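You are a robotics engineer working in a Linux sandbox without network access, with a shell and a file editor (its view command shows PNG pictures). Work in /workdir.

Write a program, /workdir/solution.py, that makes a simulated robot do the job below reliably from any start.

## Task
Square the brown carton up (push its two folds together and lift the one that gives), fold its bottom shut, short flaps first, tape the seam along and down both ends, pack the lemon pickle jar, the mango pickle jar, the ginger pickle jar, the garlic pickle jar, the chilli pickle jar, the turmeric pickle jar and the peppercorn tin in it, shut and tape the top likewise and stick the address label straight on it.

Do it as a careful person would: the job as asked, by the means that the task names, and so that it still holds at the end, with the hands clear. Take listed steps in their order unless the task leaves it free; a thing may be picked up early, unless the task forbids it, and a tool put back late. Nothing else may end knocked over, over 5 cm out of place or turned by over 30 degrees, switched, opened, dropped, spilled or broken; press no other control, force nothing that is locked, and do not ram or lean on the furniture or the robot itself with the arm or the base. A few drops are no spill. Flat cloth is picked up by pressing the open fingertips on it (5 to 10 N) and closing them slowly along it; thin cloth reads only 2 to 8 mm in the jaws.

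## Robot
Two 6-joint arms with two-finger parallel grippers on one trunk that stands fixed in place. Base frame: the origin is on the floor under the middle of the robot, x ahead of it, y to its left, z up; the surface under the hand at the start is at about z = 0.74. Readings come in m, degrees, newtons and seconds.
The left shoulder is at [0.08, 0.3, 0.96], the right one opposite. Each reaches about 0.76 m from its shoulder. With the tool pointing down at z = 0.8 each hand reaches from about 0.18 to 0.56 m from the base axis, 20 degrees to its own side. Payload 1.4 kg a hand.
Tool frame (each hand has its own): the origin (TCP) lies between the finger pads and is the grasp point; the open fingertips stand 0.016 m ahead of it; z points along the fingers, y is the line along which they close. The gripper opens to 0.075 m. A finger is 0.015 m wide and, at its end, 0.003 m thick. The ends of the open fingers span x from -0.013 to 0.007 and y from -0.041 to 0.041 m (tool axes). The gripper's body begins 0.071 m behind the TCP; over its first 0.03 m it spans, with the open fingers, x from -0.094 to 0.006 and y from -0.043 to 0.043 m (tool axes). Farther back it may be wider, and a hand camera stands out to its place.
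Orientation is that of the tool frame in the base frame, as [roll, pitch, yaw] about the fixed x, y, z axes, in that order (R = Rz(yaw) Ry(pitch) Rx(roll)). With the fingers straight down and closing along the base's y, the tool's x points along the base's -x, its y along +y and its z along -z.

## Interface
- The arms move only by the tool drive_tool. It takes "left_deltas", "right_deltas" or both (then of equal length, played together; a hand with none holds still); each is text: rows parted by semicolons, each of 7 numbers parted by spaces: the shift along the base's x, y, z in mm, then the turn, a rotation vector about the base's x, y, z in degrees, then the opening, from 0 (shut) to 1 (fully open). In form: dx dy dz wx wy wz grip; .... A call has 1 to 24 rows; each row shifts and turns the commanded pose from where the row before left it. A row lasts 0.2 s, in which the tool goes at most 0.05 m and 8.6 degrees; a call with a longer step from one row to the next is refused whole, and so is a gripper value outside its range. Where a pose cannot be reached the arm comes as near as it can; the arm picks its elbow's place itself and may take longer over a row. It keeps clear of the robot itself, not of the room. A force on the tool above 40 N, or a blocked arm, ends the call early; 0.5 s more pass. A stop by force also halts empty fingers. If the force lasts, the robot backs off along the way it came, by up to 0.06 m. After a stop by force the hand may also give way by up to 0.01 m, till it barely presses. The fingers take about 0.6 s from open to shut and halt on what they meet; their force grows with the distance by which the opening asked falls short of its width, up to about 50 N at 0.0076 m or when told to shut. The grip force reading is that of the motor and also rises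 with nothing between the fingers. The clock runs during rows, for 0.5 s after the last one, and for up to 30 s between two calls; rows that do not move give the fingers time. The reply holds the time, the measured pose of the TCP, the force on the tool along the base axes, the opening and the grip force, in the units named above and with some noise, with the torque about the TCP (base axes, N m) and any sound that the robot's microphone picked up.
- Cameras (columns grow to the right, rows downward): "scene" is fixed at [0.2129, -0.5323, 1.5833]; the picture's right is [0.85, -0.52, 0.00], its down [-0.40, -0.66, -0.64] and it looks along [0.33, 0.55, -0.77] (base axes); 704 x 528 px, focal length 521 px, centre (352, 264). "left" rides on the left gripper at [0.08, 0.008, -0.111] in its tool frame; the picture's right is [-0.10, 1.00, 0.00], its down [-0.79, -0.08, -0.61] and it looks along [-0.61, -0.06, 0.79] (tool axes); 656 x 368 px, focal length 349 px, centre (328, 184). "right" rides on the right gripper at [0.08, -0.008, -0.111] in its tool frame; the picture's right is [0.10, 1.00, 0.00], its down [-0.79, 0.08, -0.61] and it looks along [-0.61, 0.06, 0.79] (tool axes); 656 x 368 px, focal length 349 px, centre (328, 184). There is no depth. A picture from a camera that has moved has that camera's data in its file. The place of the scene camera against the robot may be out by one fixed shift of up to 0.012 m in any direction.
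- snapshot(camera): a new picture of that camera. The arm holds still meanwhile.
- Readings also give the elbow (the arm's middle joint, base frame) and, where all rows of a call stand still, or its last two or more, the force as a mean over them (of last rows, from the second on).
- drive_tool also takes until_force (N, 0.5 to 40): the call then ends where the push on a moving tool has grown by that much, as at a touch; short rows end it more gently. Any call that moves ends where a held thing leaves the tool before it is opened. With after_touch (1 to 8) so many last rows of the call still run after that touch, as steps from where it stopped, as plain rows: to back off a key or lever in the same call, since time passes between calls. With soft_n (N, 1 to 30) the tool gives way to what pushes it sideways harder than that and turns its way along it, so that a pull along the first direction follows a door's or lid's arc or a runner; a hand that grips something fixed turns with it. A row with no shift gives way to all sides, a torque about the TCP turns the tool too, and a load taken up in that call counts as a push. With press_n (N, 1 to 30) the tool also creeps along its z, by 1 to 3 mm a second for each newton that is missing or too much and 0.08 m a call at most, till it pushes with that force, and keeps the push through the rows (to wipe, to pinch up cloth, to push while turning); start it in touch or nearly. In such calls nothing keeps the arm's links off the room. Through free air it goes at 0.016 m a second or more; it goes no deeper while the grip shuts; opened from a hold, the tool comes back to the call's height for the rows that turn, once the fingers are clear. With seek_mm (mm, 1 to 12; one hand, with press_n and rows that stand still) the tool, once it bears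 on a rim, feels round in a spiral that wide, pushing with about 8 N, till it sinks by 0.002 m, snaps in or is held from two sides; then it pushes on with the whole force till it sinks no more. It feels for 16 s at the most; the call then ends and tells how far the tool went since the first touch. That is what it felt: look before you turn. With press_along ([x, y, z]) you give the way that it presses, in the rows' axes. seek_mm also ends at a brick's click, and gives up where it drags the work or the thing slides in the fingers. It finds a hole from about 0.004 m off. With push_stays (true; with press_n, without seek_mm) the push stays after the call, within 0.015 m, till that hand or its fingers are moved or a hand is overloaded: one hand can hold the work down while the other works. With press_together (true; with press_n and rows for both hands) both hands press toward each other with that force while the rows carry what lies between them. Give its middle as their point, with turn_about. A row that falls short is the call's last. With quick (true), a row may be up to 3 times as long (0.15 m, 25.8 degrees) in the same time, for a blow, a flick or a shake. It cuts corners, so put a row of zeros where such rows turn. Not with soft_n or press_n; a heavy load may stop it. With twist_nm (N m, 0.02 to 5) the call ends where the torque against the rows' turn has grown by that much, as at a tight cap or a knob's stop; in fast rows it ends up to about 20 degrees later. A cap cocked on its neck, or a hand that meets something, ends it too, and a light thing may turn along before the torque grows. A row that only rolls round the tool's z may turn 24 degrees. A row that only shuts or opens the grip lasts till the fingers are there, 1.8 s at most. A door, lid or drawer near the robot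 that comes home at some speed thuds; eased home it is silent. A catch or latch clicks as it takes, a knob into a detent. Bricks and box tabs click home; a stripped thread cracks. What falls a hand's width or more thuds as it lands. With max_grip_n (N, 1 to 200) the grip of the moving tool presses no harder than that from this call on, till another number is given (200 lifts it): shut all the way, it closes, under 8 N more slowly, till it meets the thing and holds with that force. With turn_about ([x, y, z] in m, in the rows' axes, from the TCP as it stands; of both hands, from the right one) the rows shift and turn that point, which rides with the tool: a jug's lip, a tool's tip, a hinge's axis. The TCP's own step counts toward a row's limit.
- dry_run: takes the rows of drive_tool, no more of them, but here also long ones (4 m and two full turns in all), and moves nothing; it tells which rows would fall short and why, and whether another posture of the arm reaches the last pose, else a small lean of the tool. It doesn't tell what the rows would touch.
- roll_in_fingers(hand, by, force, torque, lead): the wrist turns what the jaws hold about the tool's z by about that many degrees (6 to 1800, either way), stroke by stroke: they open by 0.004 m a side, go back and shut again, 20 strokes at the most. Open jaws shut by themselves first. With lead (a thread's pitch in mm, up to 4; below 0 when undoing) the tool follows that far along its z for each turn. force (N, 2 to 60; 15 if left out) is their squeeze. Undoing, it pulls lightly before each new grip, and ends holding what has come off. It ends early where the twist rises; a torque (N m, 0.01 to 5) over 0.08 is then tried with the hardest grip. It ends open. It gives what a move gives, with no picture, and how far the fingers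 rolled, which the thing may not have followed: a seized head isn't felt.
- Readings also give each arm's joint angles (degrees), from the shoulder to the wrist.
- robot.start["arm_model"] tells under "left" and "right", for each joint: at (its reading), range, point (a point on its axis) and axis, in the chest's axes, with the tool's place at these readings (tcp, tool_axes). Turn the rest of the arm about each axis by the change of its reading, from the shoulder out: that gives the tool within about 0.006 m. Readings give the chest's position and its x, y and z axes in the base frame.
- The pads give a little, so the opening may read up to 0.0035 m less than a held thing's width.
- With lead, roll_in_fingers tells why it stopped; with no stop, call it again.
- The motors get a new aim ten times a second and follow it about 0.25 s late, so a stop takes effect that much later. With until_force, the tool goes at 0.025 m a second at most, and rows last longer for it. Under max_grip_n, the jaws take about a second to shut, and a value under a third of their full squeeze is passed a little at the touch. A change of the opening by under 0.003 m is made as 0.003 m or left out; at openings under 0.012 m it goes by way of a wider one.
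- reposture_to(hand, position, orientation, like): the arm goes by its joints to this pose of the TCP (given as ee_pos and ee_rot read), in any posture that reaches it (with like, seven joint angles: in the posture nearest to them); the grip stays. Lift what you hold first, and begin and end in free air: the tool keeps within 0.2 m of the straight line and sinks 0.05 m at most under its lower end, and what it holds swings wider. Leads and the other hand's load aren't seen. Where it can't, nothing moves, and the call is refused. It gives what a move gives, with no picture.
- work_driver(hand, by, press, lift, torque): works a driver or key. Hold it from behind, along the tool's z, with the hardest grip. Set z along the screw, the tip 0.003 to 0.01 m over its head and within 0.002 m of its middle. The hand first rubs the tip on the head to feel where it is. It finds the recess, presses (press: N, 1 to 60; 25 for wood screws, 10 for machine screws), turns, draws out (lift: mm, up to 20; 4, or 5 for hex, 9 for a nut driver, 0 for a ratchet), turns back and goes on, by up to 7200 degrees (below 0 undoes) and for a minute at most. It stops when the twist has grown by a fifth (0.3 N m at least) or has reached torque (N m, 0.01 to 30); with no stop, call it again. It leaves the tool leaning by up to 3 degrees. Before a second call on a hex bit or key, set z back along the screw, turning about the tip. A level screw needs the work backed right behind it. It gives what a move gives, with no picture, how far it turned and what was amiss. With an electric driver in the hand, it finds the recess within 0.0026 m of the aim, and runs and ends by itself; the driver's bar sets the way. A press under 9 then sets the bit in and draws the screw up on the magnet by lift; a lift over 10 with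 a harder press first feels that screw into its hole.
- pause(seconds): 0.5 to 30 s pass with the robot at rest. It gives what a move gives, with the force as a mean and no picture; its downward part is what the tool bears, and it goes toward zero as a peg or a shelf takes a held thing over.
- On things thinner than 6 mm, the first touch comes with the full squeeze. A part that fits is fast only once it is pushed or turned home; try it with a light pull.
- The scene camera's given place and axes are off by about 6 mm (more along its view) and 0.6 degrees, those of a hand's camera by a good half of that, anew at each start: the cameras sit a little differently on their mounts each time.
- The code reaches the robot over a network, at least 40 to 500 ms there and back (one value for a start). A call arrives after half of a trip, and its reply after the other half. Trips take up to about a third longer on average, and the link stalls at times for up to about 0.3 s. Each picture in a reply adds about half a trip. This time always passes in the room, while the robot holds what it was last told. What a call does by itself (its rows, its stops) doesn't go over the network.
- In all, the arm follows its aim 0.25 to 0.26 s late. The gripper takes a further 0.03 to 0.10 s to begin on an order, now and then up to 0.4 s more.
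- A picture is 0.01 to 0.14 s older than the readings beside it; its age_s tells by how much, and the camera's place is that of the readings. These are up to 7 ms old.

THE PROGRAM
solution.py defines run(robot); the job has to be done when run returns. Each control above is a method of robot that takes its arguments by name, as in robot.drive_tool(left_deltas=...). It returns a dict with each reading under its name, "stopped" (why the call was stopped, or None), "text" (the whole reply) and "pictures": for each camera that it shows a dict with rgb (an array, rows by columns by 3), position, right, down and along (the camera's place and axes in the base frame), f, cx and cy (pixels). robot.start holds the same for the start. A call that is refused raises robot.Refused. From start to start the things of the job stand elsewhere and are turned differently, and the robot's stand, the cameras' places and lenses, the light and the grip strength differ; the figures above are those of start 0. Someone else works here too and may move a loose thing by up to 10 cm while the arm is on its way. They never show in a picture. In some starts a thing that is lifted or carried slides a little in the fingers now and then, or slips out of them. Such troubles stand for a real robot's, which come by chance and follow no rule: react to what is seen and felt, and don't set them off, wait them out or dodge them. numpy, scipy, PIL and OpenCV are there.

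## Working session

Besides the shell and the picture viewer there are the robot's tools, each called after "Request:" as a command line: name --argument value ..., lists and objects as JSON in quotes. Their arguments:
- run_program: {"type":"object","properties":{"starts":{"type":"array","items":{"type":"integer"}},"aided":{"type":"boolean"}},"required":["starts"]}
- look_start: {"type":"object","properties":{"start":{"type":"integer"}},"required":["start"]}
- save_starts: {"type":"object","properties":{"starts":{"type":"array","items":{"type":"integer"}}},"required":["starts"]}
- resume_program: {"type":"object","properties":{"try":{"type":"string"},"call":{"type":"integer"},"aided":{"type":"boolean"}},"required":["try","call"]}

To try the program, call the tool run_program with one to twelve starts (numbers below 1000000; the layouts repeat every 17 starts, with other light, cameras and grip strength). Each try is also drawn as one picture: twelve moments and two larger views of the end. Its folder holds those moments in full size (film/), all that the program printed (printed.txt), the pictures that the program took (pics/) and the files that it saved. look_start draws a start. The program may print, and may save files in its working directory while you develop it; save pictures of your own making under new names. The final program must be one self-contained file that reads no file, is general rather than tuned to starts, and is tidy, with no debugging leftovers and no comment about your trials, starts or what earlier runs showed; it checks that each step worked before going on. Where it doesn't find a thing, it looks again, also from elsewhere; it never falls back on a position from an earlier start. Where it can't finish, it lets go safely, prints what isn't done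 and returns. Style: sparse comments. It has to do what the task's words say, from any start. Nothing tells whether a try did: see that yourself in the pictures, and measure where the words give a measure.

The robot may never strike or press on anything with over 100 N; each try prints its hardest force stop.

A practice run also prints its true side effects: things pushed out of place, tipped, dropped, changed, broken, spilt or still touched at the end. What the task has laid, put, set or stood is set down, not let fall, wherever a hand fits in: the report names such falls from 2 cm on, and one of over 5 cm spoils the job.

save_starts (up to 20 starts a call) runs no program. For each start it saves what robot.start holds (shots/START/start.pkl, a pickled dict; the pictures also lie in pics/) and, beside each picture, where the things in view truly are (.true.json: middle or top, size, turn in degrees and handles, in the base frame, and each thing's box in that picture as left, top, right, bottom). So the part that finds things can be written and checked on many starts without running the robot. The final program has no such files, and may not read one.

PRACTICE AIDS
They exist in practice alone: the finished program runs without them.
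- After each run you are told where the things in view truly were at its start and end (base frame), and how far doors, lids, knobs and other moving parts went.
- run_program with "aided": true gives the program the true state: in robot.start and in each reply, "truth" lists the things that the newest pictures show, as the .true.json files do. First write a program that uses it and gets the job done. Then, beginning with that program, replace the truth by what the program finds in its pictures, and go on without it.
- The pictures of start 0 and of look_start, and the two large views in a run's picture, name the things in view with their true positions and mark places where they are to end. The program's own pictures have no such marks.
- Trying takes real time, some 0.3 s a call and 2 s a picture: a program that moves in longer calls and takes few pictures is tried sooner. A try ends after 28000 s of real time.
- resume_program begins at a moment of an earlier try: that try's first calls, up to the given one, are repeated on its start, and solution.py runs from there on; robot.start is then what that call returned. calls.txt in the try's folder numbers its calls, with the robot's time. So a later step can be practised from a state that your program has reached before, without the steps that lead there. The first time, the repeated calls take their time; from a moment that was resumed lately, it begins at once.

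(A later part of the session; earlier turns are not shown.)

View /workdir/tmp/c.png

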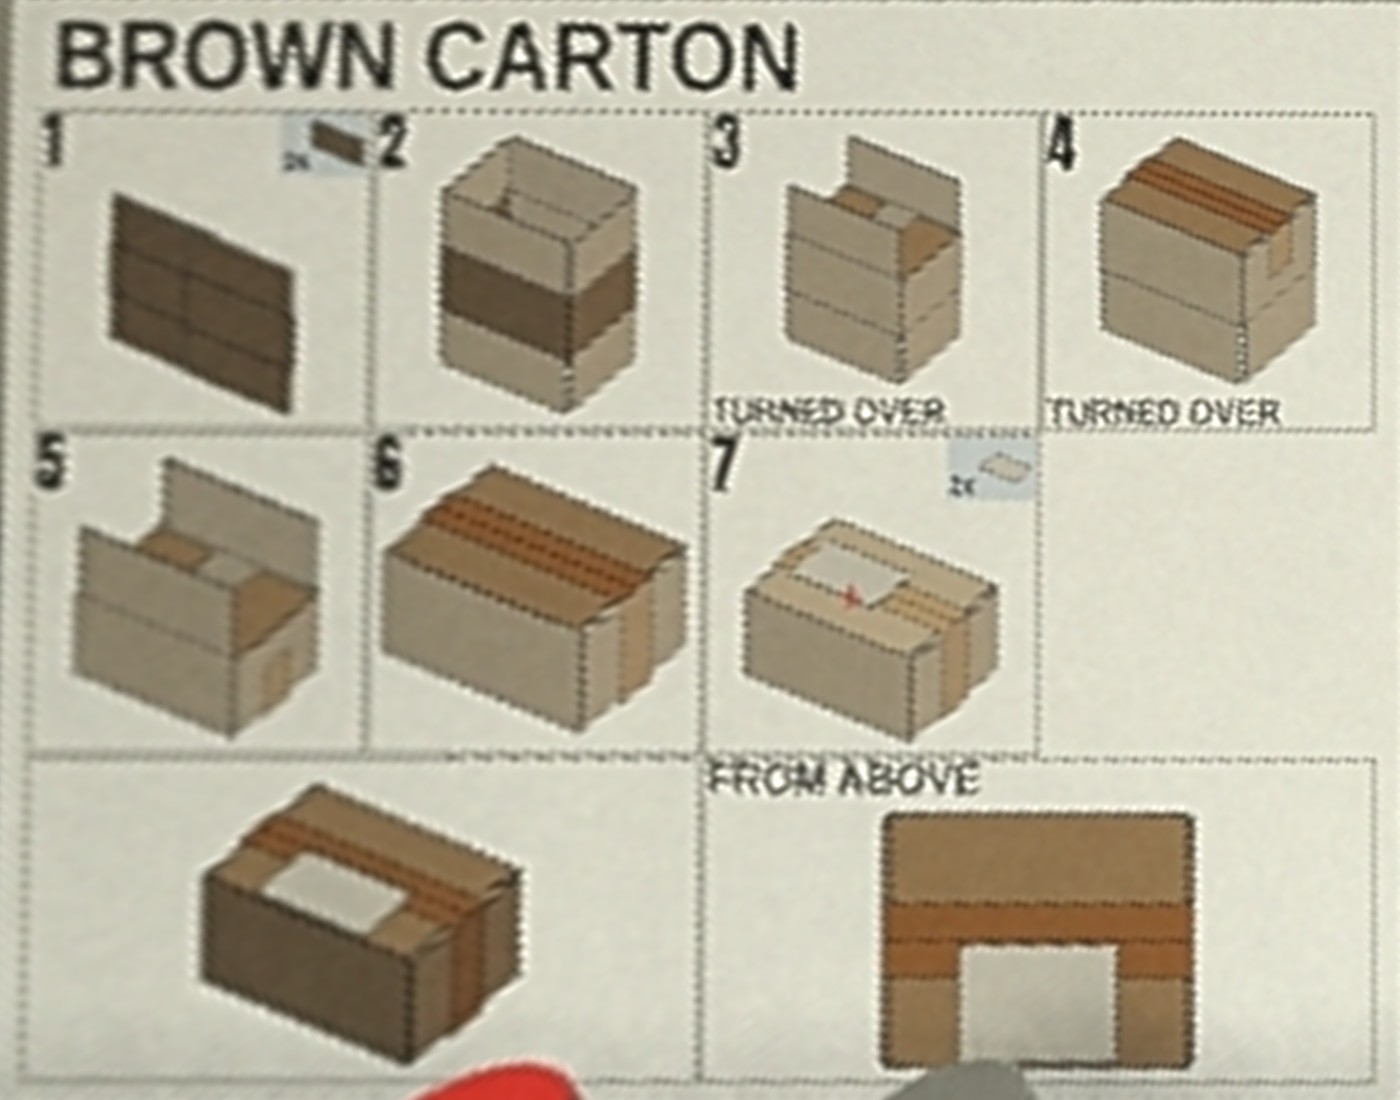

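```bash
cd /workdir; python3 - <<'E'
import pickle,numpy as np
from scipy.spatial.transform import Rotation as Ro
np.set_printoptions(precision=4,suppress=True,linewidth=150)
for s in (0,6,11):
  st=pickle.load(open(f'shots/{s}/start.pkl','rb'))
  for h in ('left','right'):
    m=st['arm_model'][h]
    q0=np.array(m['at']); tgt=np.array([0,0,0,90,0,90,0.])
    R=np.eye(3);t=np.zeros(3);P=[];A=[]
    for i in range(7):
        a=np.array(m['axis'][i]);p=np.array(m['point'][i])
        P.append(R@p+t);A.append(R@a)
        if np.linalg.norm(a)<.5: continue
        Ri=Ro.from_rotvec(a/np.linalg.norm(a)*np.radians(tgt[i]-q0[i])).as_matrix()
        t=R@(p-Ri@p)+t;R=R@Ri
    print(s,h);print(np.c_[P,A]);print(R@m['tcp']+t);print(R@np.array(m['tool_axes']).T)
E
cat > solution.py <<'E'
import time, os, sys
import numpy as np
def run(robot):
    print(os.getcwd(), os.listdir('.'), [a for a in dir(robot) if not a.startswith('_')])
    print(robot.start.keys())
    print(robot.start.get('truth'))
    t=time.time()
    r=robot.drive_tool(right_deltas=';'.join(['0 -40 0 0 0 0 1']*9))
    print(time.time()-t, r.keys(), r['text'], r['pictures'].keys()); print(r.get('truth'))
    t=time.time()
    r=robot.drive_tool(right_deltas=';'.join(['5 0 0 0 0 0 1']*24))
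    print(time.time()-t, r['text'], r['pictures'].keys())
    t=time.time()
    r=robot.snapshot(camera='right')
    print(time.time()-t, r.keys(), r['text'], r['pictures'].keys()); print(r.get('truth'))
    t=time.time()
    r=robot.snapshot(camera='scene')
    print(time.time()-t, r['text'], r['pictures'].keys()); print(r.get('truth'))
    t=time.time()
    r=robot.pause(seconds=5)
    print(time.time()-t, r['text'], r['pictures'].keys())
    t=time.time()
    r=robot.dry_run(right_deltas='400 0 0 0 0 0 1')
    print(time.time()-t, r)
E
```

```text
0 left
[[ 0.06    0.3    -0.0409  0.      0.     -1.    ]
 [ 0.08    0.3     0.     -0.      1.      0.    ]
 [ 0.08    0.3     0.      0.      0.      0.    ]
 [ 0.08    0.3     0.264  -0.      1.     -0.    ]
 [ 0.325   0.3     0.324  -0.      1.     -0.    ]
 [ 0.3991  0.3     0.3635  0.0002  0.      1.    ]
 [ 0.4343  0.3     0.324  -1.     -0.0001  0.0002]]
[0.5653 0.3001 0.2799]
[[-0.0002 -0.0001  1.    ]
 [ 0.      1.      0.0001]
 [-1.      0.0001 -0.0002]]
0 right
[[ 0.06   -0.3    -0.0409  0.      0.      1.    ]
 [ 0.0799 -0.3     0.      0.0001  1.      0.    ]
 [ 0.0799 -0.3     0.      0.      0.      0.    ]
 [ 0.08   -0.3     0.264   0.0001  1.      0.    ]
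 [ 0.3251 -0.3     0.324   0.0001  1.      0.    ]
 [ 0.3991 -0.3     0.3634 -0.      0.     -1.    ]
 [ 0.4344 -0.3001  0.3239  1.     -0.     -0.    ]]
[ 0.5654 -0.3     0.2799]
[[-0.0001  0.0001  1.    ]
 [-0.0001  1.     -0.    ]
 [-1.      0.     -0.    ]]
6 left
[[ 0.06    0.3    -0.0409  0.      0.     -1.    ]
 [ 0.08    0.3     0.     -0.0001  1.      0.    ]
 [ 0.08    0.3     0.      0.      0.      0.    ]
 [ 0.08    0.2999  0.264  -0.0001  1.     -0.    ]
 [ 0.325   0.3     0.324  -0.0001  1.      0.    ]
 [ 0.399   0.3     0.3635  0.      0.      1.    ]
 [ 0.4343  0.3     0.3239 -1.     -0.     -0.    ]]
[0.5653 0.3001 0.28  ]
[[-0.     -0.0001  1.    ]
 [-0.0001  1.      0.    ]
 [-1.     -0.      0.    ]]
6 right
[[ 0.06   -0.3    -0.0409  0.      0.      1.    ]
 [ 0.08   -0.2999  0.     -0.      1.      0.    ]
 [ 0.08   -0.2999  0.      0.      0.      0.    ]
 [ 0.08   -0.2999  0.264  -0.      1.      0.    ]
 [ 0.325  -0.3     0.324  -0.      1.      0.    ]
 [ 0.399  -0.3     0.3634 -0.0001 -0.     -1.    ]
 [ 0.4343 -0.3     0.3239  1.     -0.0001 -0.0002]]
[ 0.5653 -0.3001  0.2799]
[[-0.0002  0.      1.    ]
 [ 0.0001  1.     -0.0001]
 [-1.      0.0001 -0.0002]]
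11 left
[[ 0.06    0.3    -0.0409  0.      0.     -1.    ]
 [ 0.08    0.3    -0.      0.      1.      0.    ]
 [ 0.08    0.3    -0.      0.      0.      0.    ]
 [ 0.08    0.2999  0.264   0.      1.      0.    ]
 [ 0.325   0.2999  0.324   0.      1.      0.    ]
 [ 0.399   0.3     0.3635  0.0001 -0.      1.    ]
 [ 0.4343  0.2999  0.3239 -1.      0.0001  0.    ]]
[0.5652 0.2999 0.28  ]
[[-0.0001  0.0001  1.    ]
 [ 0.      1.     -0.0001]
 [-1.      0.     -0.    ]]
11 right
[[ 0.06   -0.3    -0.0409  0.      0.      1.    ]
 [ 0.08   -0.3     0.      0.      1.      0.    ]
 [ 0.08   -0.3     0.      0.      0.      0.    ]
 [ 0.08   -0.2999  0.264   0.      1.      0.    ]
 [ 0.325  -0.3     0.324   0.      1.      0.    ]
 [ 0.3989 -0.3     0.3635 -0.      0.     -1.    ]
 [ 0.4343 -0.2999  0.324   1.     -0.     -0.    ]]
[ 0.5653 -0.3     0.28  ]
[[-0.0001  0.0001  1.    ]
 [ 0.0001  1.     -0.    ]
 [-1.      0.     -0.    ]]
```

Request:
run_program --starts '[6]' --aided true

```text
start 6: the program ran to its end; ended at 15 s after 6 calls; force stops 0; side effects: none; picture: runs/003_start6/film.png
truly, at the start (base frame, m): brown carton middle [0.435, 0.03, 0.742], turned -90.0 degrees; lemon pickle jar middle [0.26, 0.24, 0.775], turned -124.0 degrees; brown carton inside top [0.393, 0.03, 0.823], turned -90.0 degrees; mango pickle jar middle [0.376, 0.186, 0.775], turned -51.0 degrees; ginger pickle jar middle [0.609, 0.344, 0.775], turned -44.0 degrees; garlic pickle jar middle [0.402, 0.403, 0.775], turned 85.0 degrees; chilli pickle jar middle [0.565, 0.22, 0.775], turned 149.0 degrees; turmeric pickle jar middle [0.604, 0.131, 0.775], turned -24.0 degrees; peppercorn tin middle [0.643, 0.263, 0.766], turned 78.0 degrees; address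 label middle [0.65, -0.31, 0.815], turned -90.0 degrees; brown carton back bottom flap middle [0.346, -0.13, 0.751], turned to 0.0 degrees (shut 90.0, open 0.0); brown carton front bottom flap middle [0.346, 0.03, 0.742], turned to 0.0 degrees (shut 90.0, open 0.0); brown carton left bottom flap middle [0.35, 0.06, 0.748], turned to 0.0 degrees (shut 90.0, open 0.0); brown carton right bottom flap middle [0.35, -0.16, 0.745], turned to -0.0 degrees (shut 90.0, open 0.0); brown carton back wall middle [0.435, -0.13, 0.751], turned to 178.0 degrees (shut 90.0, open 0.0); brown carton left wall middle [0.435, 0.06, 0.748], turned to 2.0 degrees (shut 90.0, open 0.0)
truly, at the end (base frame, m): brown carton middle [0.435, 0.03, 0.742], turned -90.0 degrees; lemon pickle jar middle [0.26, 0.24, 0.775], turned -124.0 degrees; brown carton inside top [0.393, 0.03, 0.823], turned -90.0 degrees; mango pickle jar middle [0.376, 0.186, 0.775], turned -51.0 degrees; ginger pickle jar middle [0.609, 0.344, 0.775], turned -44.0 degrees; garlic pickle jar middle [0.402, 0.403, 0.775], turned 85.0 degrees; chilli pickle jar middle [0.565, 0.22, 0.775], turned 149.0 degrees; turmeric pickle jar middle [0.604, 0.131, 0.775], turned -24.0 degrees; peppercorn tin middle [0.643, 0.263, 0.766], turned 78.0 degrees; address label middle [0.65, -0.31, 0.815], turned -90.0 degrees; red tape gun middle [0.433, -0.37, 0.769], turned 0.0 degrees; lemon half middle [0.435, -0.585, 0.757], turned -90.0 degrees; lemon coaster middle [0.435, -0.585, 0.743], turned -90.0 degrees; brown carton left bottom flap middle [0.35, 0.06, 0.748], turned to 0.0 degrees (shut 90.0, open 0.0); slatted press cage middle [0.345, -0.65, 0.768], turned -90.0 degrees; brown carton right bottom flap middle [0.35,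 -0.16, 0.745], turned to -0.0 degrees (shut 90.0, open 0.0)
truly, parts that move: brown carton back bottom flap turns from 90 (shut) to 0 (open) degrees: 0 at the start, 0 to 0 on the way, 0 at the end; brown carton front bottom flap turns from 90 (shut) to 0 (open) degrees: 0 at the start, 0 to 0 on the way, 0 at the end; brown carton left bottom flap turns from 90 (shut) to 0 (open) degrees: 0 at the start, 0 to 0 on the way, 0 at the end; brown carton right bottom flap turns from 90 (shut) to 0 (open) degrees: -0 at the start, -0 to -0 on the way, -0 at the end; brown carton back wall turns from 90 (shut) to 0 (open) degrees: 178 at the start, 178 to 178 on the way, 178 at the end; brown carton left wall turns from 90 (shut) to 0 (open) degrees: 2 at the start, 2 to 2 on the way, 2 at the end; brown carton right wall turns from 90 (shut) to 0 (open) degrees: 2 at the start, 2 to 2 on the way, 2 at the end
e)', 'truth': [{'name': 'brown carton', 'centre': [0.435, 0.03, 0.742], 'size': [0.22, 0.096, 0.004], 'yaw': -90.0, 'tilt': 0, 'foot_top_z': [0.74, 0.743]}, {'name': 'lemon pickle jar', 'centre': [0.26, 0.24, 0.775], 'size': [0.05, 0.05, 0.07], 'yaw': -124.0, 'tilt': 0, 'foot_top_z': [0.74, 0.81]}, {'name': 'brown carton inside', 'top': [0.393, 0.03, 0.823], 'size': [0.208, 0.148], 'yaw': -90.0}, {'name': 'mango pickle jar', 'centre': [0.376, 0.186, 0.775], 'size': [0.05, 0.05, 0.07], 'yaw': -51.0, 'tilt': 0, 'foot_top_z': [0.74, 0.81]}, {'name': 'ginger pickle jar', 'centre': [0.609, 0.344, 0.775], 'size': [0.05, 0.05, 0.07], 'yaw': -44.0, 'tilt': 0, 'foot_top_z': [0.74, 0.81]}, {'name': 'garlic pickle jar', 'centre': [0.402, 0.403, 0.775], 'size': [0.05, 0.05, 0.07], 'yaw': 85.0, 'tilt': 0, 'foot_top_z': [0.74, 0.81]}, {'name': 'chilli pickle jar', 'centre': [0.565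, 0.22, 0.775], 'size': [0.05, 0.05, 0.07], 'yaw': 149.0, 'tilt': 0, 'foot_top_z': [0.74, 0.81]}, {'name': 'turmeric pickle jar', 'centre': [0.604, 0.131, 0.775], 'size': [0.05, 0.05, 0.07], 'yaw': -24.0, 'tilt': 0, 'foot_top_z': [0.74, 0.81]}, {'name': 'peppercorn tin', 'centre': [0.643, 0.263, 0.766], 'size': [0.043, 0.043, 0.052], 'yaw': 78.0, 'tilt': 0, 'foot_top_z': [0.74, 0.792]}, {'name': 'address label', 'centre': [0.65, -0.31, 0.815], 'size': [0.076, 0.114, 0.0], 'yaw': -90.0, 'tilt': 0, 'foot_top_z': [0.814, 0.816]}, {'name': 'red tape gun', 'centre': [0.433, -0.37, 0.769], 'size': [0.307, 0.125, 0.058], 'yaw': 0.0, 'tilt': 0, 'foot_top_z': [0.74, 0.798], 'handles': [[0.34, -0.387, 0.769]]}, {'name': 'lemon half', 'centre': [0.435, -0.585, 0.757], 'size': [0.043, 0.043, 0.022], 'yaw': -90.0, 'tilt': 0, 'foot_top_z': [0.746, 0.768]}, {'name': 'lemon coaster', 'centre': [0.435, -0.585, 0.743], 'size': [0.075, 0.075, 0.006], 'yaw': -90.0, 'tilt': 0, 'foot_top_z': [0.74, 0.746]}, {'name': 'brown carton left bottom flap', 'centre': [0.35, 0.06, 0.748], 'handles': [[0.318, 0.034, 0.749]], 'moves': 'turns', 'axis': [0.0, -1.0, 0.03], 'pivot': [0.391, 0.06, 0.748], 'now': 0.0, 'shut_open': [90.0, 0.0]}, {'name': 'slatted press cage', 'centre': [0.345, -0.65, 0.768], 'size': [0.057, 0.057, 0.056], 'yaw': -90.0, 'tilt': 0, 'foot_top_z': [0.74, 0.796]}, {'name': 'brown carton right bottom flap', 'centre': [0.35, -0.16, 0.745], 'handles': [[0.318, -0.134, 0.744]], 'moves': 'turns', 'axis': [0.0, 1.0, -0.03], 'pivot': [0.391, -0.16, 0.745], 'now': -0.0, 'shut_open': [90.0, 0.0]}], 'pictures': {}}
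```

```bash
cd /workdir; ls -R runs/003_start6 | head -50; cut -c1-700 runs/003_start6/printed.txt; cat runs/003_start6/calls.txt
```

```text
runs/003_start6:
calls.txt
film
film.png
pics
printed.txt
solution.py

runs/003_start6/film:
00_0s.png
01_0s.png
02_8s.png
03_8s.png
04_8s.png
05_9s.png
06_9s.png
07_15s.png
08_15s.png
09_15s.png
10_15s.png
11_15s.png

runs/003_start6/pics:
000_left.json
000_left.png
000_right.json
000_right.png
000_scene.json
000_scene.png
004_right.json
004_right.png
005_scene.json
005_scene.png
/workdir/runs/003_start6 ['.link', 'solution.py', 'printed.txt', 'pics'] ['Refused', 'start']
dict_keys(['stopped', 'text', 'clock', 'left_ee_pos', 'left_ee_rot', 'left_wrist_force', 'left_moment', 'left_width', 'left_gripper_force', 'left_joint angles', 'left_elbow', 'right_ee_pos', 'right_ee_rot', 'right_wrist_force', 'right_moment', 'right_width', 'right_gripper_force', 'right_joint angles', 'right_elbow', 'chest position', 'chest axes', 'truth', 'pictures', 'arm_model'])
[{'name': 'brown carton', 'centre': [0.435, 0.03, 0.742], 'size': [0.22, 0.096, 0.004], 'yaw': -90.0, 'tilt': 0, 'foot_top_z': [0.74, 0.743]}, {'name': 'lemon pickle jar', 'centre': [0.26, 0.24, 0.775], 'size': [0.05, 0.05, 0.07], 'yaw': -124.0, 'tilt': 0, 'foot_top_z': [0.74, 0.81]}, {'name': 'brown carton inside', 'top': [0.393, 0.03, 0.823], 'size': [0.208, 0.148], 'yaw': -90.0}, {'name': 'mango pickle jar', 'centre': [0.376, 0.186, 0.775], 'size': [0.05, 0.05, 0.07], 'yaw': -51.0, 'tilt': 0, 'foot_top_z': [0.74, 0.81]}, {'name': 'ginger pickle jar', 'centre': [0.609, 0.344, 0.775], 'size': [0.05, 0.05, 0.07], 'yaw': -44.0, 'tilt': 0, 'foot_top_z': [0.74, 0.81]}, {'name': 'garlic pickle j
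2.8065314292907715 dict_keys(['stopped', 'text', 'clock', 'left_ee_pos', 'left_ee_rot', 'left_wrist_force', 'left_moment', 'left_width', 'left_gripper_force', 'left_joint angles', 'left_elbow', 'right_ee_pos', 'right_ee_rot', 'right_wrist_force', 'right_moment', 'right_width', 'right_gripper_force', 'right_joint angles', 'right_elbow', "right joints allow a turn about the tool's z of", 'chest position', 'chest axes', 'truth', 'pictures']) clock: 2.5
left_ee_pos: [0.2875, 0.2731, 0.9778]
left_ee_rot: [179.3, 0.2, -179.9]
left_wrist_force: [-0.1, 0.1, -0.7]
left_moment: [0.0, 0.0, -0.03]
left_width: 0.075
left_gripper_force: 0.0
left_joint angles: [6.1, 0.0, 0.0, 105.1, 74.8, 90.8, 6.1]
left_elbow: [0.0799, 0.2979, 1.224]
right_ee_pos: [0.2677, -0.3989, 0.9791]
right_ee_rot: [-179.5, -0.2, -179.8]
right_wrist_force: [-3.1, 2.4, -2.3]
right_moment: [-0.05, -0.01, -0.05]
right_width: 0.075
right_gripper_force: 0.1
right_joint angles: [-21.1, -0.4, 0.0, 105.2, 75.1, 90.5, -21.2]
right_elbow: [0.077, -0.3069, 1.224]
right joints allow a turn about the tool's z of: [150.0, -100.0]
chest position: [0.0001, -0.0, 0.96]
chest axes: [[1.0, 0.0, 0.0], [0.0, 1.0, 0.0], [0.0, 0.0, 1.0]] dict_keys([])
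[{'name': 'brown carton', 'centre': [0.435, 0.03, 0.742], 'size': [0.22, 0.096, 0.004], 'yaw': -90.0, 'tilt': 0, 'foot_top_z': [0.74, 0.743]}, {'name': 'lemon pickle jar', 'centre': [0.26, 0.24, 0.775], 'size': [0.05, 0.05, 0.07], 'yaw': -124.0, 'tilt': 0, 'foot_top_z': [0.74, 0.81]}, {'name': 'brown carton inside', 'top': [0.393, 0.03, 0.823], 'size': [0.208, 0.148], 'yaw': -90.0}, {'name': 'mango pickle jar', 'centre': [0.376, 0.186, 0.775], 'size': [0.05, 0.05, 0.07], 'yaw': -51.0, 'tilt': 0, 'foot_top_z': [0.74, 0.81]}, {'name': 'ginger pickle jar', 'centre': [0.609, 0.344, 0.775], 'size': [0.05, 0.05, 0.07], 'yaw': -44.0, 'tilt': 0, 'foot_top_z': [0.74, 0.81]}, {'name': 'garlic pickle j
5.555507183074951 clock: 8.1
left_ee_pos: [0.2875, 0.2731, 0.9778]
left_ee_rot: [179.3, 0.2, -179.9]
left_wrist_force: [0.9, 0.5, -0.7]
left_moment: [-0.01, -0.02, -0.03]
left_width: 0.075
left_gripper_force: 0.1
left_joint angles: [6.1, 0.0, 0.0, 105.1, 74.8, 90.8, 6.1]
left_elbow: [0.0799, 0.2979, 1.224]
right_ee_pos: [0.3892, -0.4019, 0.9791]
right_ee_rot: [-179.3, 0.7, -179.6]
right_wrist_force: [-6.7, 1.2, -2.7]
right_moment: [-0.04, 0.02, 0.06]
right_width: 0.075
right_gripper_force: 0.0
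right_joint angles: [-15.0, 25.0, 0.0, 74.0, 80.1, 90.5, -15.5]
right_elbow: [0.1868, -0.3341, 1.1991]
right joints allow a turn about the tool's z of: [140.0, -100.0]
chest position: [0.0001, -0.0, 0.96]
chest axes: [[1.0, 0.0, 0.0], [0.0, 1.0, 0.0], [0.0, 0.0, 1.0]] dict_keys([])
1.944718837738037 dict_keys(['stopped', 'text', 'taken', 'truth', 'pictures']) taken dict_keys(['right'])
[{'name': 'brown carton', 'centre': [0.435, 0.03, 0.742], 'size': [0.22, 0.096, 0.004], 'yaw': -90.0, 'tilt': 0, 'foot_top_z': [0.74, 0.743]}, {'name': 'lemon pickle jar', 'centre': [0.26, 0.24, 0.775], 'size': [0.05, 0.05, 0.07], 'yaw': -124.0, 'tilt': 0, 'foot_top_z': [0.74, 0.81]}, {'name': 'brown carton inside', 'top': [0.393, 0.03, 0.823], 'size': [0.208, 0.148], 'yaw': -90.0}, {'name': 'mango pickle jar', 'centre': [0.376, 0.186, 0.775], 'size': [0.05, 0.05, 0.07], 'yaw': -51.0, 'tilt': 0, 'foot_top_z': [0.74, 0.81]}, {'name': 'ginger pickle jar', 'centre': [0.609, 0.344, 0.775], 'size': [0.05, 0.05, 0.07], 'yaw': -44.0, 'tilt': 0, 'foot_top_z': [0.74, 0.81]}, {'name': 'garlic pickle j
1.1726584434509277 taken dict_keys(['scene'])
[{'name': 'brown carton', 'centre': [0.435, 0.03, 0.742], 'size': [0.22, 0.096, 0.004], 'yaw': -90.0, 'tilt': 0, 'foot_top_z': [0.74, 0.743]}, {'name': 'lemon pickle jar', 'centre': [0.26, 0.24, 0.775], 'size': [0.05, 0.05, 0.07], 'yaw': -124.0, 'tilt': 0, 'foot_top_z': [0.74, 0.81]}, {'name': 'brown carton inside', 'top': [0.393, 0.03, 0.823], 'size': [0.208, 0.148], 'yaw': -90.0}, {'name': 'mango pickle jar', 'centre': [0.376, 0.186, 0.775], 'size': [0.05, 0.05, 0.07], 'yaw': -51.0, 'tilt': 0, 'foot_top_z': [0.74, 0.81]}, {'name': 'ginger pickle jar', 'centre': [0.609, 0.344, 0.775], 'size': [0.05, 0.05, 0.07], 'yaw': -44.0, 'tilt': 0, 'foot_top_z': [0.74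, 0.81]}, {'name': 'garlic pickle j
5.437947750091553 clock: 14.6
left_ee_pos: [0.2875, 0.2731, 0.9778]
left_ee_rot: [179.3, 0.2, -179.9]
left_wrist_force: [0.0, 0.8, -0.2]
left_mean force: [-0.04, 0.23, -0.15]
left_moment: [0.02, 0.0, -0.04]
left_width: 0.075
left_gripper_force: 0.0
left_joint angles: [6.1, 0.0, 0.0, 105.1, 74.8, 90.8, 6.1]
left_elbow: [0.0799, 0.2979, 1.224]
right_ee_pos: [0.3897, -0.4017, 0.9794]
right_ee_rot: [-179.3, 0.8, -179.5]
right_wrist_force: [-3.9, 0.9, -1.7]
right_mean force: [-4.11, 0.62, -1.67]
right_moment: [-0.03, -0.05, 0.05]
right_width: 0.075
right_gripper_force: 0.0
right_joint angles: [-15.0, 25.0, 0.0, 73.9, 80.1, 90.5, -15.5]
right_elbow: [0.1868, -0.3341, 1.1991]
chest position: [0.0001, -0.0, 0.96]
chest axes: [[1.0, 0.0, 0.0], [0.0, 1.0, 0.0], [0.0, 0.0, 1.0]] dict_keys([])
0.8995368480682373 {'stopped': None, 'text': 'right hand would fall short: row 1 (row 1: joint 4 at its end (1 is at the shoulder); short by 0.351 m and 0.0 degrees; no clear posture reaches the last pose from here)', 'right hand would fall short': 'row 1 (row 1: joint 4 at its end (1 is at the shoulder); short by 0.351 m and 0.0 degrees; no clear posture reaches the last pose from here)', 'truth': [{'name': 'brown carton', 'centre': [0.435, 0.03, 0.742], 'size': [0.22, 0.096, 0.004], 'yaw': -90.0, 'tilt': 0, 'foot_top_z': [0.74, 0.743]}, {'name': 'lemon pickle jar', 'centre': [0.26, 0.24, 0.775], 'size': [0.05, 0.05, 0.07], 'yaw': -124.0, 'tilt': 0, 'foot_top_z': [0.74, 0.81]}, {'name': 'br
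1 2.5 s drive_tool
2 8.1 s drive_tool
3 8.3 s snapshot
4 8.7 s snapshot
5 14.6 s pause
6 14.9 s dry_run
```

View /workdir/runs/003_start6/film.png

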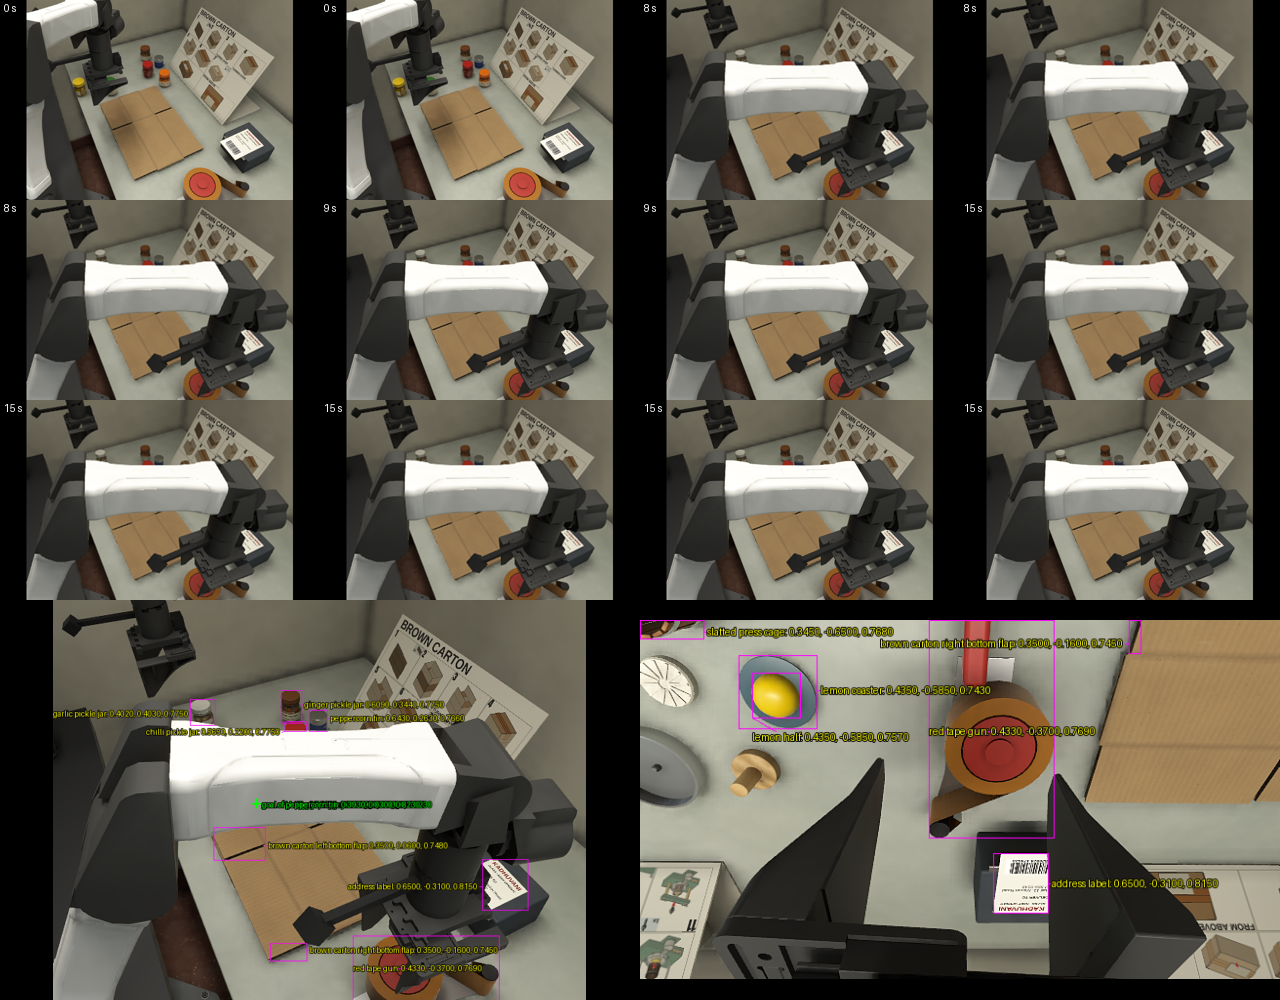

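```bash
mkdir -p /workdir/dev; cd /workdir/dev; cat > kin.py <<'E'
import math
import numpy as np
import cv2
from scipy.spatial.transform import Rotation, Slerp
from scipy.optimize import least_squares

L, R = 'left', 'right'
SIDE = {L: 1.0, R: -1.0}
X, Y, Z = np.eye(3)
TABLE = 0.74


def vec(*a):
    return np.array(a, float)


def unit(v):
    v = np.asarray(v, float)
    return v / np.linalg.norm(v)


def rot(axis, deg):
    return Rotation.from_rotvec(unit(axis) * math.radians(deg)).as_matrix()


def rexp(v):
    return Rotation.from_rotvec(v).as_matrix()


def rlog(m):
    return Rotation.from_matrix(m).as_rotvec()


def angle_between(a, b):
    return math.degrees(np.linalg.norm(rlog(a @ b.T)))


def wrap(deg, period=360.0):
    return (deg + period / 2) % period - period / 2


def heading(deg):
    return vec(math.cos(math.radians(deg)), math.sin(math.radians(deg)), 0)


def bearing(v):
    return math.degrees(math.atan2(v[1], v[0]))


def tool_axes(z, x):
    """Tool orientation with the fingers along z and the camera side toward x."""
    z = unit(z)
    x = unit(np.asarray(x, float) - z * np.dot(x, z))
    return np.column_stack([x, np.cross(z, x), z])


def down(yaw=0.0, lean=0.0):
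    """Fingers down, the hand's back toward `yaw`, the fingertips leaning `lean` degrees that way."""
    return rot(Z, yaw) @ rot(Y, -lean) @ tool_axes(-Z, -X)


class Pose:
    def __init__(self, p=(0, 0, 0), r=None):
        self.p = np.array(p, float)
        self.r = np.eye(3) if r is None else np.array(r, float)

    def __matmul__(self, o):
        if isinstance(o, Pose):
            return Pose(self.p + self.r @ o.p, self.r @ o.r)
        return np.asarray(o, float) @ self.r.T + self.p

    def inv(self):
        return Pose(-self.r.T @ self.p, self.r.T)

    def shifted(self, v):
        return Pose(self.p + v, self.r)

    def turned(self, m, about=None):
        c = self.p if about is None else np.asarray(about, float)
        return Pose(c + m @ (self.p - c), m @ self.r)

    def toward(self, o, t):
        return Pose(self.p + t * (o.p - self.p), rexp(t * rlog(o.r @ self.r.T)) @ self.r)

    def __repr__(self):
        return 'Pose(%s, z%s x%s)' % (np.round(self.p, 4), np.round(self.r[:, 2], 3), np.round(self.r[:, 0], 3))


# Joints: base yaw (to the left), shoulder, elbow, wrist pitch, wrist yaw (to the left), roll.
UPPER, FORE, FORE_TILT, WRIST = 0.264, math.hypot(0.245, 0.06), math.degrees(math.atan2(0.06, 0.245)), 0.074
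WRIST_TO_TCP = vec(0.044, 0, 0.1663)
Q_LOW = vec(-148, -88, 2, -88, -88, -118)
Q_HIGH = vec(148, 118, 175, 88, 88, 118)


def joints_from_reading(hand, a):
    s = -SIDE[hand]
    return vec(s * a[0], a[1], a[3], a[4], -s * (a[5] - 90), s * a[6])


def reading_from_joints(hand, q):
    s = -SIDE[hand]
    return [s * q[0], q[1], 0.0, q[2], q[3], 90 - s * q[4], s * q[5]]


def _turn(i, deg):
    c, s = math.cos(math.radians(deg)), math.sin(math.radians(deg))
    if i == 0:
        return np.array([[1, 0, 0], [0, c, -s], [0, s, c]])
    if i == 1:
        return np.array([[c, 0, s], [0, 1, 0], [-s, 0, c]])
    return np.array([[c, -s, 0], [s, c, 0], [0, 0, 1]])


def chain(hand, q):
    """The tool's pose, and a point on and the direction of each joint's axis."""
    base = vec(0.06, 0.3 * SIDE[hand], 0.96)
    r1 = _turn(2, q[0])
    shoulder = base + 0.02 * r1[:, 0]
    r2 = r1 @ _turn(1, q[1])
    elbow = shoulder + UPPER * r2[:, 2]
    r3 = r2 @ _turn(1, q[2] - 90)
    pitch = elbow + r3 @ vec(0.245, 0, 0.06)
    r4 = r3 @ _turn(1, q[3])
    wrist = pitch + WRIST * r4[:, 0]
    r5 = r4 @ _turn(2, q[4])
    r6 = r5 @ _turn(0, q[5]) @ np.array([[0, 0, 1], [0, 1, 0], [-1, 0, 0]])
    points = np.array([base, shoulder, elbow, pitch, wrist, wrist])
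    axes = np.array([Z, r1[:, 1], r1[:, 1], r1[:, 1], r4[:, 2], r5[:, 0]])
    return Pose(wrist + r6 @ WRIST_TO_TCP, r6), points, axes


def fk(hand, q):
    return chain(hand, q)[0]


def ik(hand, pose):
    """Joint angles for a pose and the margin to the nearest joint limit in degrees (negative: out of reach)."""
    w = pose.p - pose.r @ WRIST_TO_TCP - vec(0.06, 0.3 * SIDE[hand], 0.96)
    q1 = bearing(w)
    m = _turn(2, -q1) @ pose.r
    zx, zy, zz = m[:, 2]
    q5 = math.degrees(math.asin(max(-1.0, min(1.0, zy))))
    dip = math.degrees(math.atan2(-zz, zx))
    a = math.hypot(w[0], w[1]) - 0.02 - WRIST * math.cos(math.radians(dip))
    b = w[2] + WRIST * math.sin(math.radians(dip))
    d = math.hypot(a, b)
    c = (d * d - UPPER ** 2 - FORE ** 2) / (2 * UPPER * FORE)
    bend = math.acos(max(-1.0, min(1.0, c)))
    q2 = math.degrees(math.atan2(a, b) - math.atan2(FORE * math.sin(bend), UPPER + FORE * math.cos(bend)))
    q3 = math.degrees(bend) + FORE_TILT
    q4 = wrap(dip + 90 - q2 - q3)
    rest = (_turn(1, dip) @ _turn(2, q5)).T @ m
    q6 = math.degrees(math.atan2(rest[2, 1], rest[1, 1]))
    q = vec(q1, q2, q3, q4, q5, q6)
    margin = min((q - Q_LOW).min(), (Q_HIGH - q).min(), (UPPER + FORE - 0.004 - d) * 500)
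    return q, margin


def jacobian(hand, q, point=None):
    pose, points, axes = chain(hand, q)
    p = pose.p if point is None else point
    return np.vstack([np.cross(axes, p - points).T, axes.T])
E
python3 - <<'E'
import pickle,sys
sys.path.insert(0,'/workdir/dev')
from kin import *
np.set_printoptions(precision=4,suppress=True,linewidth=150)
for s in (0,3,11):
  st=pickle.load(open(f'/workdir/shots/{s}/start.pkl','rb'))
  for h in (L,R):
    q=joints_from_reading(h,st[h+'_joint angles'])
    P=Pose(st[h+'_ee_pos'],Rotation.from_euler('xyz',st[h+'_ee_rot'],degrees=True).as_matrix())
    F=fk(h,q);print(q,F.p-P.p,angle_between(F.r,P.r),ik(h,P))
    c=st['pictures'][h];C=P.inv()@Pose(c['position'],np.column_stack([c['right'],c['down'],c['along']]));print(C.p,C.r.T.ravel())
for h,a,p,e in [(R,[-21.1, -0.4, 0.0, 105.2, 75.1, 90.5, -21.2],[0.2677, -0.3989, 0.9791],[-179.5, -0.2, -179.8]),(L,[6.1, 0.0, 0.0, 105.1, 74.8, 90.8, 6.1],[0.2875, 0.2731, 0.9778],[179.3, 0.2, -179.9])]:
    F=fk(h,joints_from_reading(h,a));print(F.p-p,Rotation.from_matrix(F.r).as_euler('xyz',degrees=True),e)
E
```

```text
[ 0.1  9.8 93.1 76.7 -0.4  0.1] [ 0.     -0.0001 -0.0001] 0.000987299174280618 (array([ 0.1192,  9.795 , 93.0922, 76.7136, -0.4008,  0.1192]), np.float64(11.286387509886083))
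[ 0.0806  0.0076 -0.1103] [-0.0991  0.9951  0.0004 -0.7882 -0.0782 -0.6104 -0.6074 -0.0608  0.7921]
[45.8 20.4 79.6 79.8  0.4 45.6] [ 0.0001 -0.0002 -0.0006] 0.08983489261512646 (array([45.8251, 20.3343, 79.5466, 79.8316,  0.4211, 45.6266]), np.float64(8.16835289625294))
[ 0.0803 -0.0085 -0.1101] [ 0.0958  0.9954 -0.0003 -0.7881  0.0757 -0.6108 -0.608   0.0588  0.7918]
[-10.5   5.5  99.2  75.   -0.6 -10.4] [ 0.     -0.0002 -0.0002] 0.04623679492661741 (array([-10.493 ,   5.4774,  99.1812,  75.0365,  -0.5541, -10.3934]), np.float64(12.963507952622308))
[ 0.0804  0.008  -0.11  ] [-0.0979  0.9952  0.0011 -0.788  -0.0768 -0.6109 -0.6079 -0.0607  0.7916]
[45.4 19.5 81.9 78.2 -0.4 45.3] [-0.     -0.0001  0.    ] 0.06575695362141452 (array([45.3848, 19.5588, 81.8368, 78.2526, -0.3553, 45.2837]), np.float64(9.747424357483737))
[ 0.0805 -0.0081 -0.1102] [ 0.0962  0.9954 -0.     -0.7873  0.076  -0.612  -0.609   0.0589  0.7908]
[ -8.    2.6 101.2  76.1  -0.6  -8.1] [-0.0002  0.0001 -0.0004] 0.08592099279759259 (array([ -8.0238,   2.5645, 101.121 ,  76.1307,  -0.5798,  -8.1242]), np.float64(11.869283187040594))
[ 0.0801  0.008  -0.11  ] [-0.098   0.9952  0.0006 -0.7881 -0.0773 -0.6106 -0.6076 -0.0604  0.7919]
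[-22.6   5.9  98.3  75.7  -0.7 -22.3] [ 0.0001 -0.0001  0.0002] 0.0305685353674539 (array([-22.5841,   5.896 ,  98.3578,  75.6658,  -0.7236, -22.2858]), np.float64(12.334214261663647))
[ 0.0801 -0.0078 -0.1102] [ 0.0958  0.9954 -0.001  -0.7883  0.0753 -0.6108 -0.6079  0.0592  0.7917]
[ 0.0004 -0.      0.0001] [-179.4977   -0.0876 -179.9008] [-179.5, -0.2, -179.8]
[-0.0002  0.0002 -0.0001] [179.2152   0.1844 179.9994] [179.3, 0.2, -179.9]
```

```bash
cd /workdir/dev; cat > motion.py <<'E'
from kin import *


class Camera:
    def __init__(self, shot, pose=None):
        self.rgb = shot['rgb']
        self.f, self.cx, self.cy = shot['f'], shot['cx'], shot['cy']
        axes = np.column_stack([shot['right'], shot['down'], shot['along']])
        self.pose = pose or Pose(shot['position'], Rotation.from_matrix(axes).as_matrix())

    def project(self, pts):
        c = (np.asarray(pts, float) - self.pose.p) @ self.pose.r
        z = np.maximum(c[..., 2], 1e-4)
        return np.stack([self.cx + self.f * c[..., 0] / z, self.cy + self.f * c[..., 1] / z], -1) - 0.5

    def rays(self, uv):
        uv = np.asarray(uv, float) + 0.5
        d = np.stack([(uv[..., 0] - self.cx) / self.f, (uv[..., 1] - self.cy) / self.f, np.ones(uv.shape[:-1])], -1)
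        return d @ self.pose.r.T

    def on_plane(self, uv, z):
        d = self.rays(uv)
        return self.pose.p + d * ((z - self.pose.p[2]) / d[..., 2])[..., None]


class Rig:
    """Both arms: readings, the commanded poses and motion along paths."""

    def __init__(self, robot):
        self.robot = robot
        self.pose, self.q, self.force, self.moment, self.width, self.squeeze = {}, {}, {}, {}, {}, {}
        self.read(robot.start)
        self.aim = dict(self.pose)
        self.grip = {h: min(1.0, self.width[h] / 0.0745) for h in (L, R)}

    def read(self, reply):
        self.reply = reply
        if 'clock' not in reply:
            return
        self.clock = reply['clock']
        for h in (L, R):
            self.pose[h] = Pose(reply[h + '_ee_pos'], Rotation.from_euler('xyz', reply[h + '_ee_rot'], degrees=True).as_matrix())
            self.q[h] = joints_from_reading(h, reply[h + '_joint angles'])
            self.force[h] = np.array(reply.get(h + '_mean force', reply[h + '_wrist_force']), float)
            self.moment[h] = np.array(reply[h + '_moment'], float)
            self.width[h] = reply[h + '_width']
            self.squeeze[h] = reply[h + '_gripper_force']

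    def call(self, name, **args):
        reply = getattr(self.robot, name)(**args)
        self.read(reply)
        return reply

    def look(self, camera):
        return Camera(self.call('snapshot', camera=camera)['pictures'][camera])

    def play(self, paths, **options):
        """Plays lists of (pose, grip), one entry a row; returns why it stopped, or None."""
        n = max(len(p) for p in paths.values())
        paths = {h: list(p) + [p[-1]] * (n - len(p)) for h, p in paths.items()}
        for i in range(0, n, 24):
            args = {}
            for h, path in paths.items():
                rows, at = [], self.aim[h]
                for pose, grip in path[i:i + 24]:
                    step = np.r_[(pose.p - at.p) * 1000, np.degrees(rlog(pose.r @ at.r.T))]
                    rows.append(' '.join('%.3f' % v for v in step) + ' %.4f' % grip)
                    at = pose
                args[h + '_deltas'] = ';'.join(rows)
            reply = self.call('drive_tool', **args, **options)
            for h, path in paths.items():
                self.aim[h], self.grip[h] = path[i:i + 24][-1]
                if reply['stopped']:
                    self.aim[h] = self.pose[h]
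            if reply['stopped']:
                return reply['stopped']
        return None

    def go(self, targets, speed=0.2, turn=38.0, grip=None, rest=0, **options):
        """Straight moves through each hand's list of poses, in step with one another."""
        targets = {h: [t] if isinstance(t, Pose) else list(t) for h, t in targets.items()}
        legs = max(len(t) for t in targets.values())
        paths = {h: [] for h in targets}
        grips = {h: (grip or {}).get(h, self.grip[h]) for h in targets}
        at = {h: self.aim[h] for h in targets}
        for k in range(legs):
            to = {h: t[min(k, len(t) - 1)] for h, t in targets.items()}
            n = max(1, max(math.ceil(max(np.linalg.norm(to[h].p - at[h].p) / speed, angle_between(to[h].r, at[h].r) / turn) / 0.2 - 1e-6) for h in to))
            for h in to:
                paths[h] += [(at[h].toward(to[h], (i + 1) / n), grips[h]) for i in range(n)]
            at = to
        for h in paths:
            paths[h] += [paths[h][-1]] * rest
        return self.play(paths, **options)

    def swing(self, targets, grip=None, speed=0.22, **options):
        """Moves through each hand's list of poses with the joints turning evenly."""
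        paths = {}
        for h, poses in targets.items():
            g = (grip or {}).get(h, self.grip[h])
            q, paths[h] = ik(h, self.aim[h])[0], []
            for pose in [poses] if isinstance(poses, Pose) else poses:
                to = ik(h, pose)[0]
                fine = [fk(h, q + (to - q) * t) for t in np.linspace(0, 1, 25)]
                worst = max(max(np.linalg.norm(a.p - b.p) / speed, angle_between(a.r, b.r) / 41.0) for a, b in zip(fine, fine[1:]))
                n = max(1, math.ceil(worst * 24 / 0.2), math.ceil(np.abs(to - q).max() / 12))
                paths[h] += [(fk(h, q + (to - q) * (i + 1) / n), g) for i in range(n)]
                q = to
        return self.play(paths, **options)

    def jaws(self, grips, **options):
        return self.play({h: [(self.aim[h], g)] for h, g in grips.items()}, **options)
E
cat > devtools.py <<'E'
import pickle, os, time, sys
import numpy as np
from kin import *
np.set_printoptions(precision=4, suppress=True, linewidth=170)

class Spy:
    """Development wrapper: numbers calls, logs replies."""
    def __init__(self, robot, n=0):
        self._r = robot; self.n = n; self.start = robot.start; self.Refused = robot.Refused; self.truth = {}
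        self.log = open('log.pkl', 'ab'); self.hook = None
        self._t(robot.start)
    def _t(self, r):
        self.seen = {t['name']: t for t in r.get('truth', [])}
        self.truth.update(self.seen)
    def __getattr__(self, name):
        def f(**a):
            try:
                r = getattr(self._r, name)(**a)
            except self.Refused as e:
                print('REFUSED', name, e); raise
            self.n += 1
            self._t(r)
            rr = {k: v for k, v in r.items() if k != 'pictures'}
            rr['cams'] = {c: {k: v for k, v in p.items() if k != 'rgb'} for c, p in r.get('pictures', {}).items()}
            pickle.dump((self.n, name, a, rr), self.log); self.log.flush()
            extra = {k: v for k, v in r.items() if not any(k.endswith(s) for s in ('_ee_pos','_ee_rot','_wrist_force','_moment','_width','_gripper_force','_joint angles','_elbow','mean force',"z of")) and k not in ('text','truth','pictures','clock','chest position','chest axes','taken','stopped')}
            if r.get('stopped') or extra: print('  [%d %s] stopped=%s %s' % (self.n, name, r.get('stopped'), extra))
            return r
        return f

def show(rig, tag='', hands=(L, R)):
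    for h in hands:
        e = rig.pose[h].p - rig.aim[h].p
        print('#%d t%.0f %s %s p%s err%s %.1fdeg F%s M%s w%.4f g%.1f' % (rig.robot.n, rig.clock, tag, h[0], np.round(rig.pose[h].p, 4), np.round(e * 1000, 1), angle_between(rig.pose[h].r, rig.aim[h].r), np.round(rig.force[h],1), np.round(rig.moment[h],2), rig.width[h], rig.squeeze[h]))

def cart(spy):
    s = ''
    for n, t in spy.seen.items():
        if n == 'brown carton': s += ' C%s yaw%s tilt%s' % (t['centre'], t['yaw'], t['tilt'])
        elif 'now' in t: s += ' %s=%s' % (n.replace('brown carton ', '').replace(' flap', '').replace(' ','_'), t['now'])
    return s

def save(rig, tag, **more):
    d = {k: v for k, v in rig.__dict__.items() if k not in ('robot', 'reply')}
    pickle.dump((rig.robot.n, d, more), open('state_%s.pkl' % tag, 'wb'))
    print('SAVED', tag, 'at call', rig.robot.n, 't', rig.clock)

def load(cls, robot, run, tag):
    n, d, more = pickle.load(open('/workdir/runs/%s/state_%s.pkl' % (run, tag), 'rb'))
    rig = cls.__new__(cls); rig.__dict__.update(d); rig.robot = Spy(robot, n); rig.reply = robot.start
    return rig, more
E
cat > /workdir/solution.py <<'E'
import sys; sys.path.insert(0,'/workdir/dev')
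from motion import *
from devtools import *
def run(robot):
    g=Rig(Spy(robot))
    g.swing({R:Pose((0.33,-0.39,0.93),down(0,-10)),L:Pose((0.3,0.3,1.0),down(0))}); show(g)
    g.look(R)
    for i in range(3):
        g.go({R:g.aim[R]}); show(g,'zero',[R])
    g.swing({R:Pose((0.50,-0.41,0.86),down(0,0))}); show(g,'',[R])
    g.look(R)
    g.swing({R:Pose((0.52,-0.41,0.86),down(0,-20))}); show(g,'',[R])
    g.look(R)
    g.swing({R:Pose((0.50,-0.42,0.87),down(-90,0))}); show(g,'',[R])
    g.look(R)
    g.swing({R:Pose((0.50,-0.33,0.87),down(80,0))}); show(g,'',[R])
    g.look(R)
    g.swing({R:Pose((0.58,-0.31,0.90),down(0,10))}); show(g,'',[R])
    g.look(R)
    # hands facing one another
    g.swing({R:[Pose((0.4,-0.2,0.98),down(0,0)),Pose((0.42,-0.02,0.92),down(0,0))]}); 
    g.swing({L:Pose((0.40,0.13,0.95),tool_axes((0,-1,-0.3),(0,0,1)))}); show(g)
    g.look(L); g.look(R); g.look('scene')
    g.swing({R:Pose((0.42,-0.02,0.92),down(90,0))},grip={R:0}); show(g)
    g.look(L); g.look(R)
    g.swing({R:Pose((0.42,-0.02,0.92),down(0,0))},grip={R:0}); show(g)
    g.look(L)
    g.swing({L:Pose((0.3,0.3,1.0),down(0))})
    # press test on the table
    g.swing({R:[Pose((0.30,-0.29,0.90),down(0,0)),Pose((0.30,-0.29,0.79),down(0,0))]}); show(g,'',[R])
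    for i in range(10):
        g.go({R:g.aim[R].shifted((0,0,-0.005))},rest=2); show(g,'press',[R])
    g.go({R:g.aim[R]},rest=2); show(g,'zero',[R])
    g.go({R:g.aim[R].shifted((0,0,0.05))},rest=2); show(g,'up',[R])
    g.go({R:g.aim[R].shifted((0,0,-0.06))},until_force=5); show(g,'touch',[R])
    g.go({R:g.aim[R]},rest=2); show(g,'zero',[R])
    g.go({R:g.aim[R].shifted((0,0,0.05))},rest=2); show(g,'up',[R])
E
```

```text
(no output)
```

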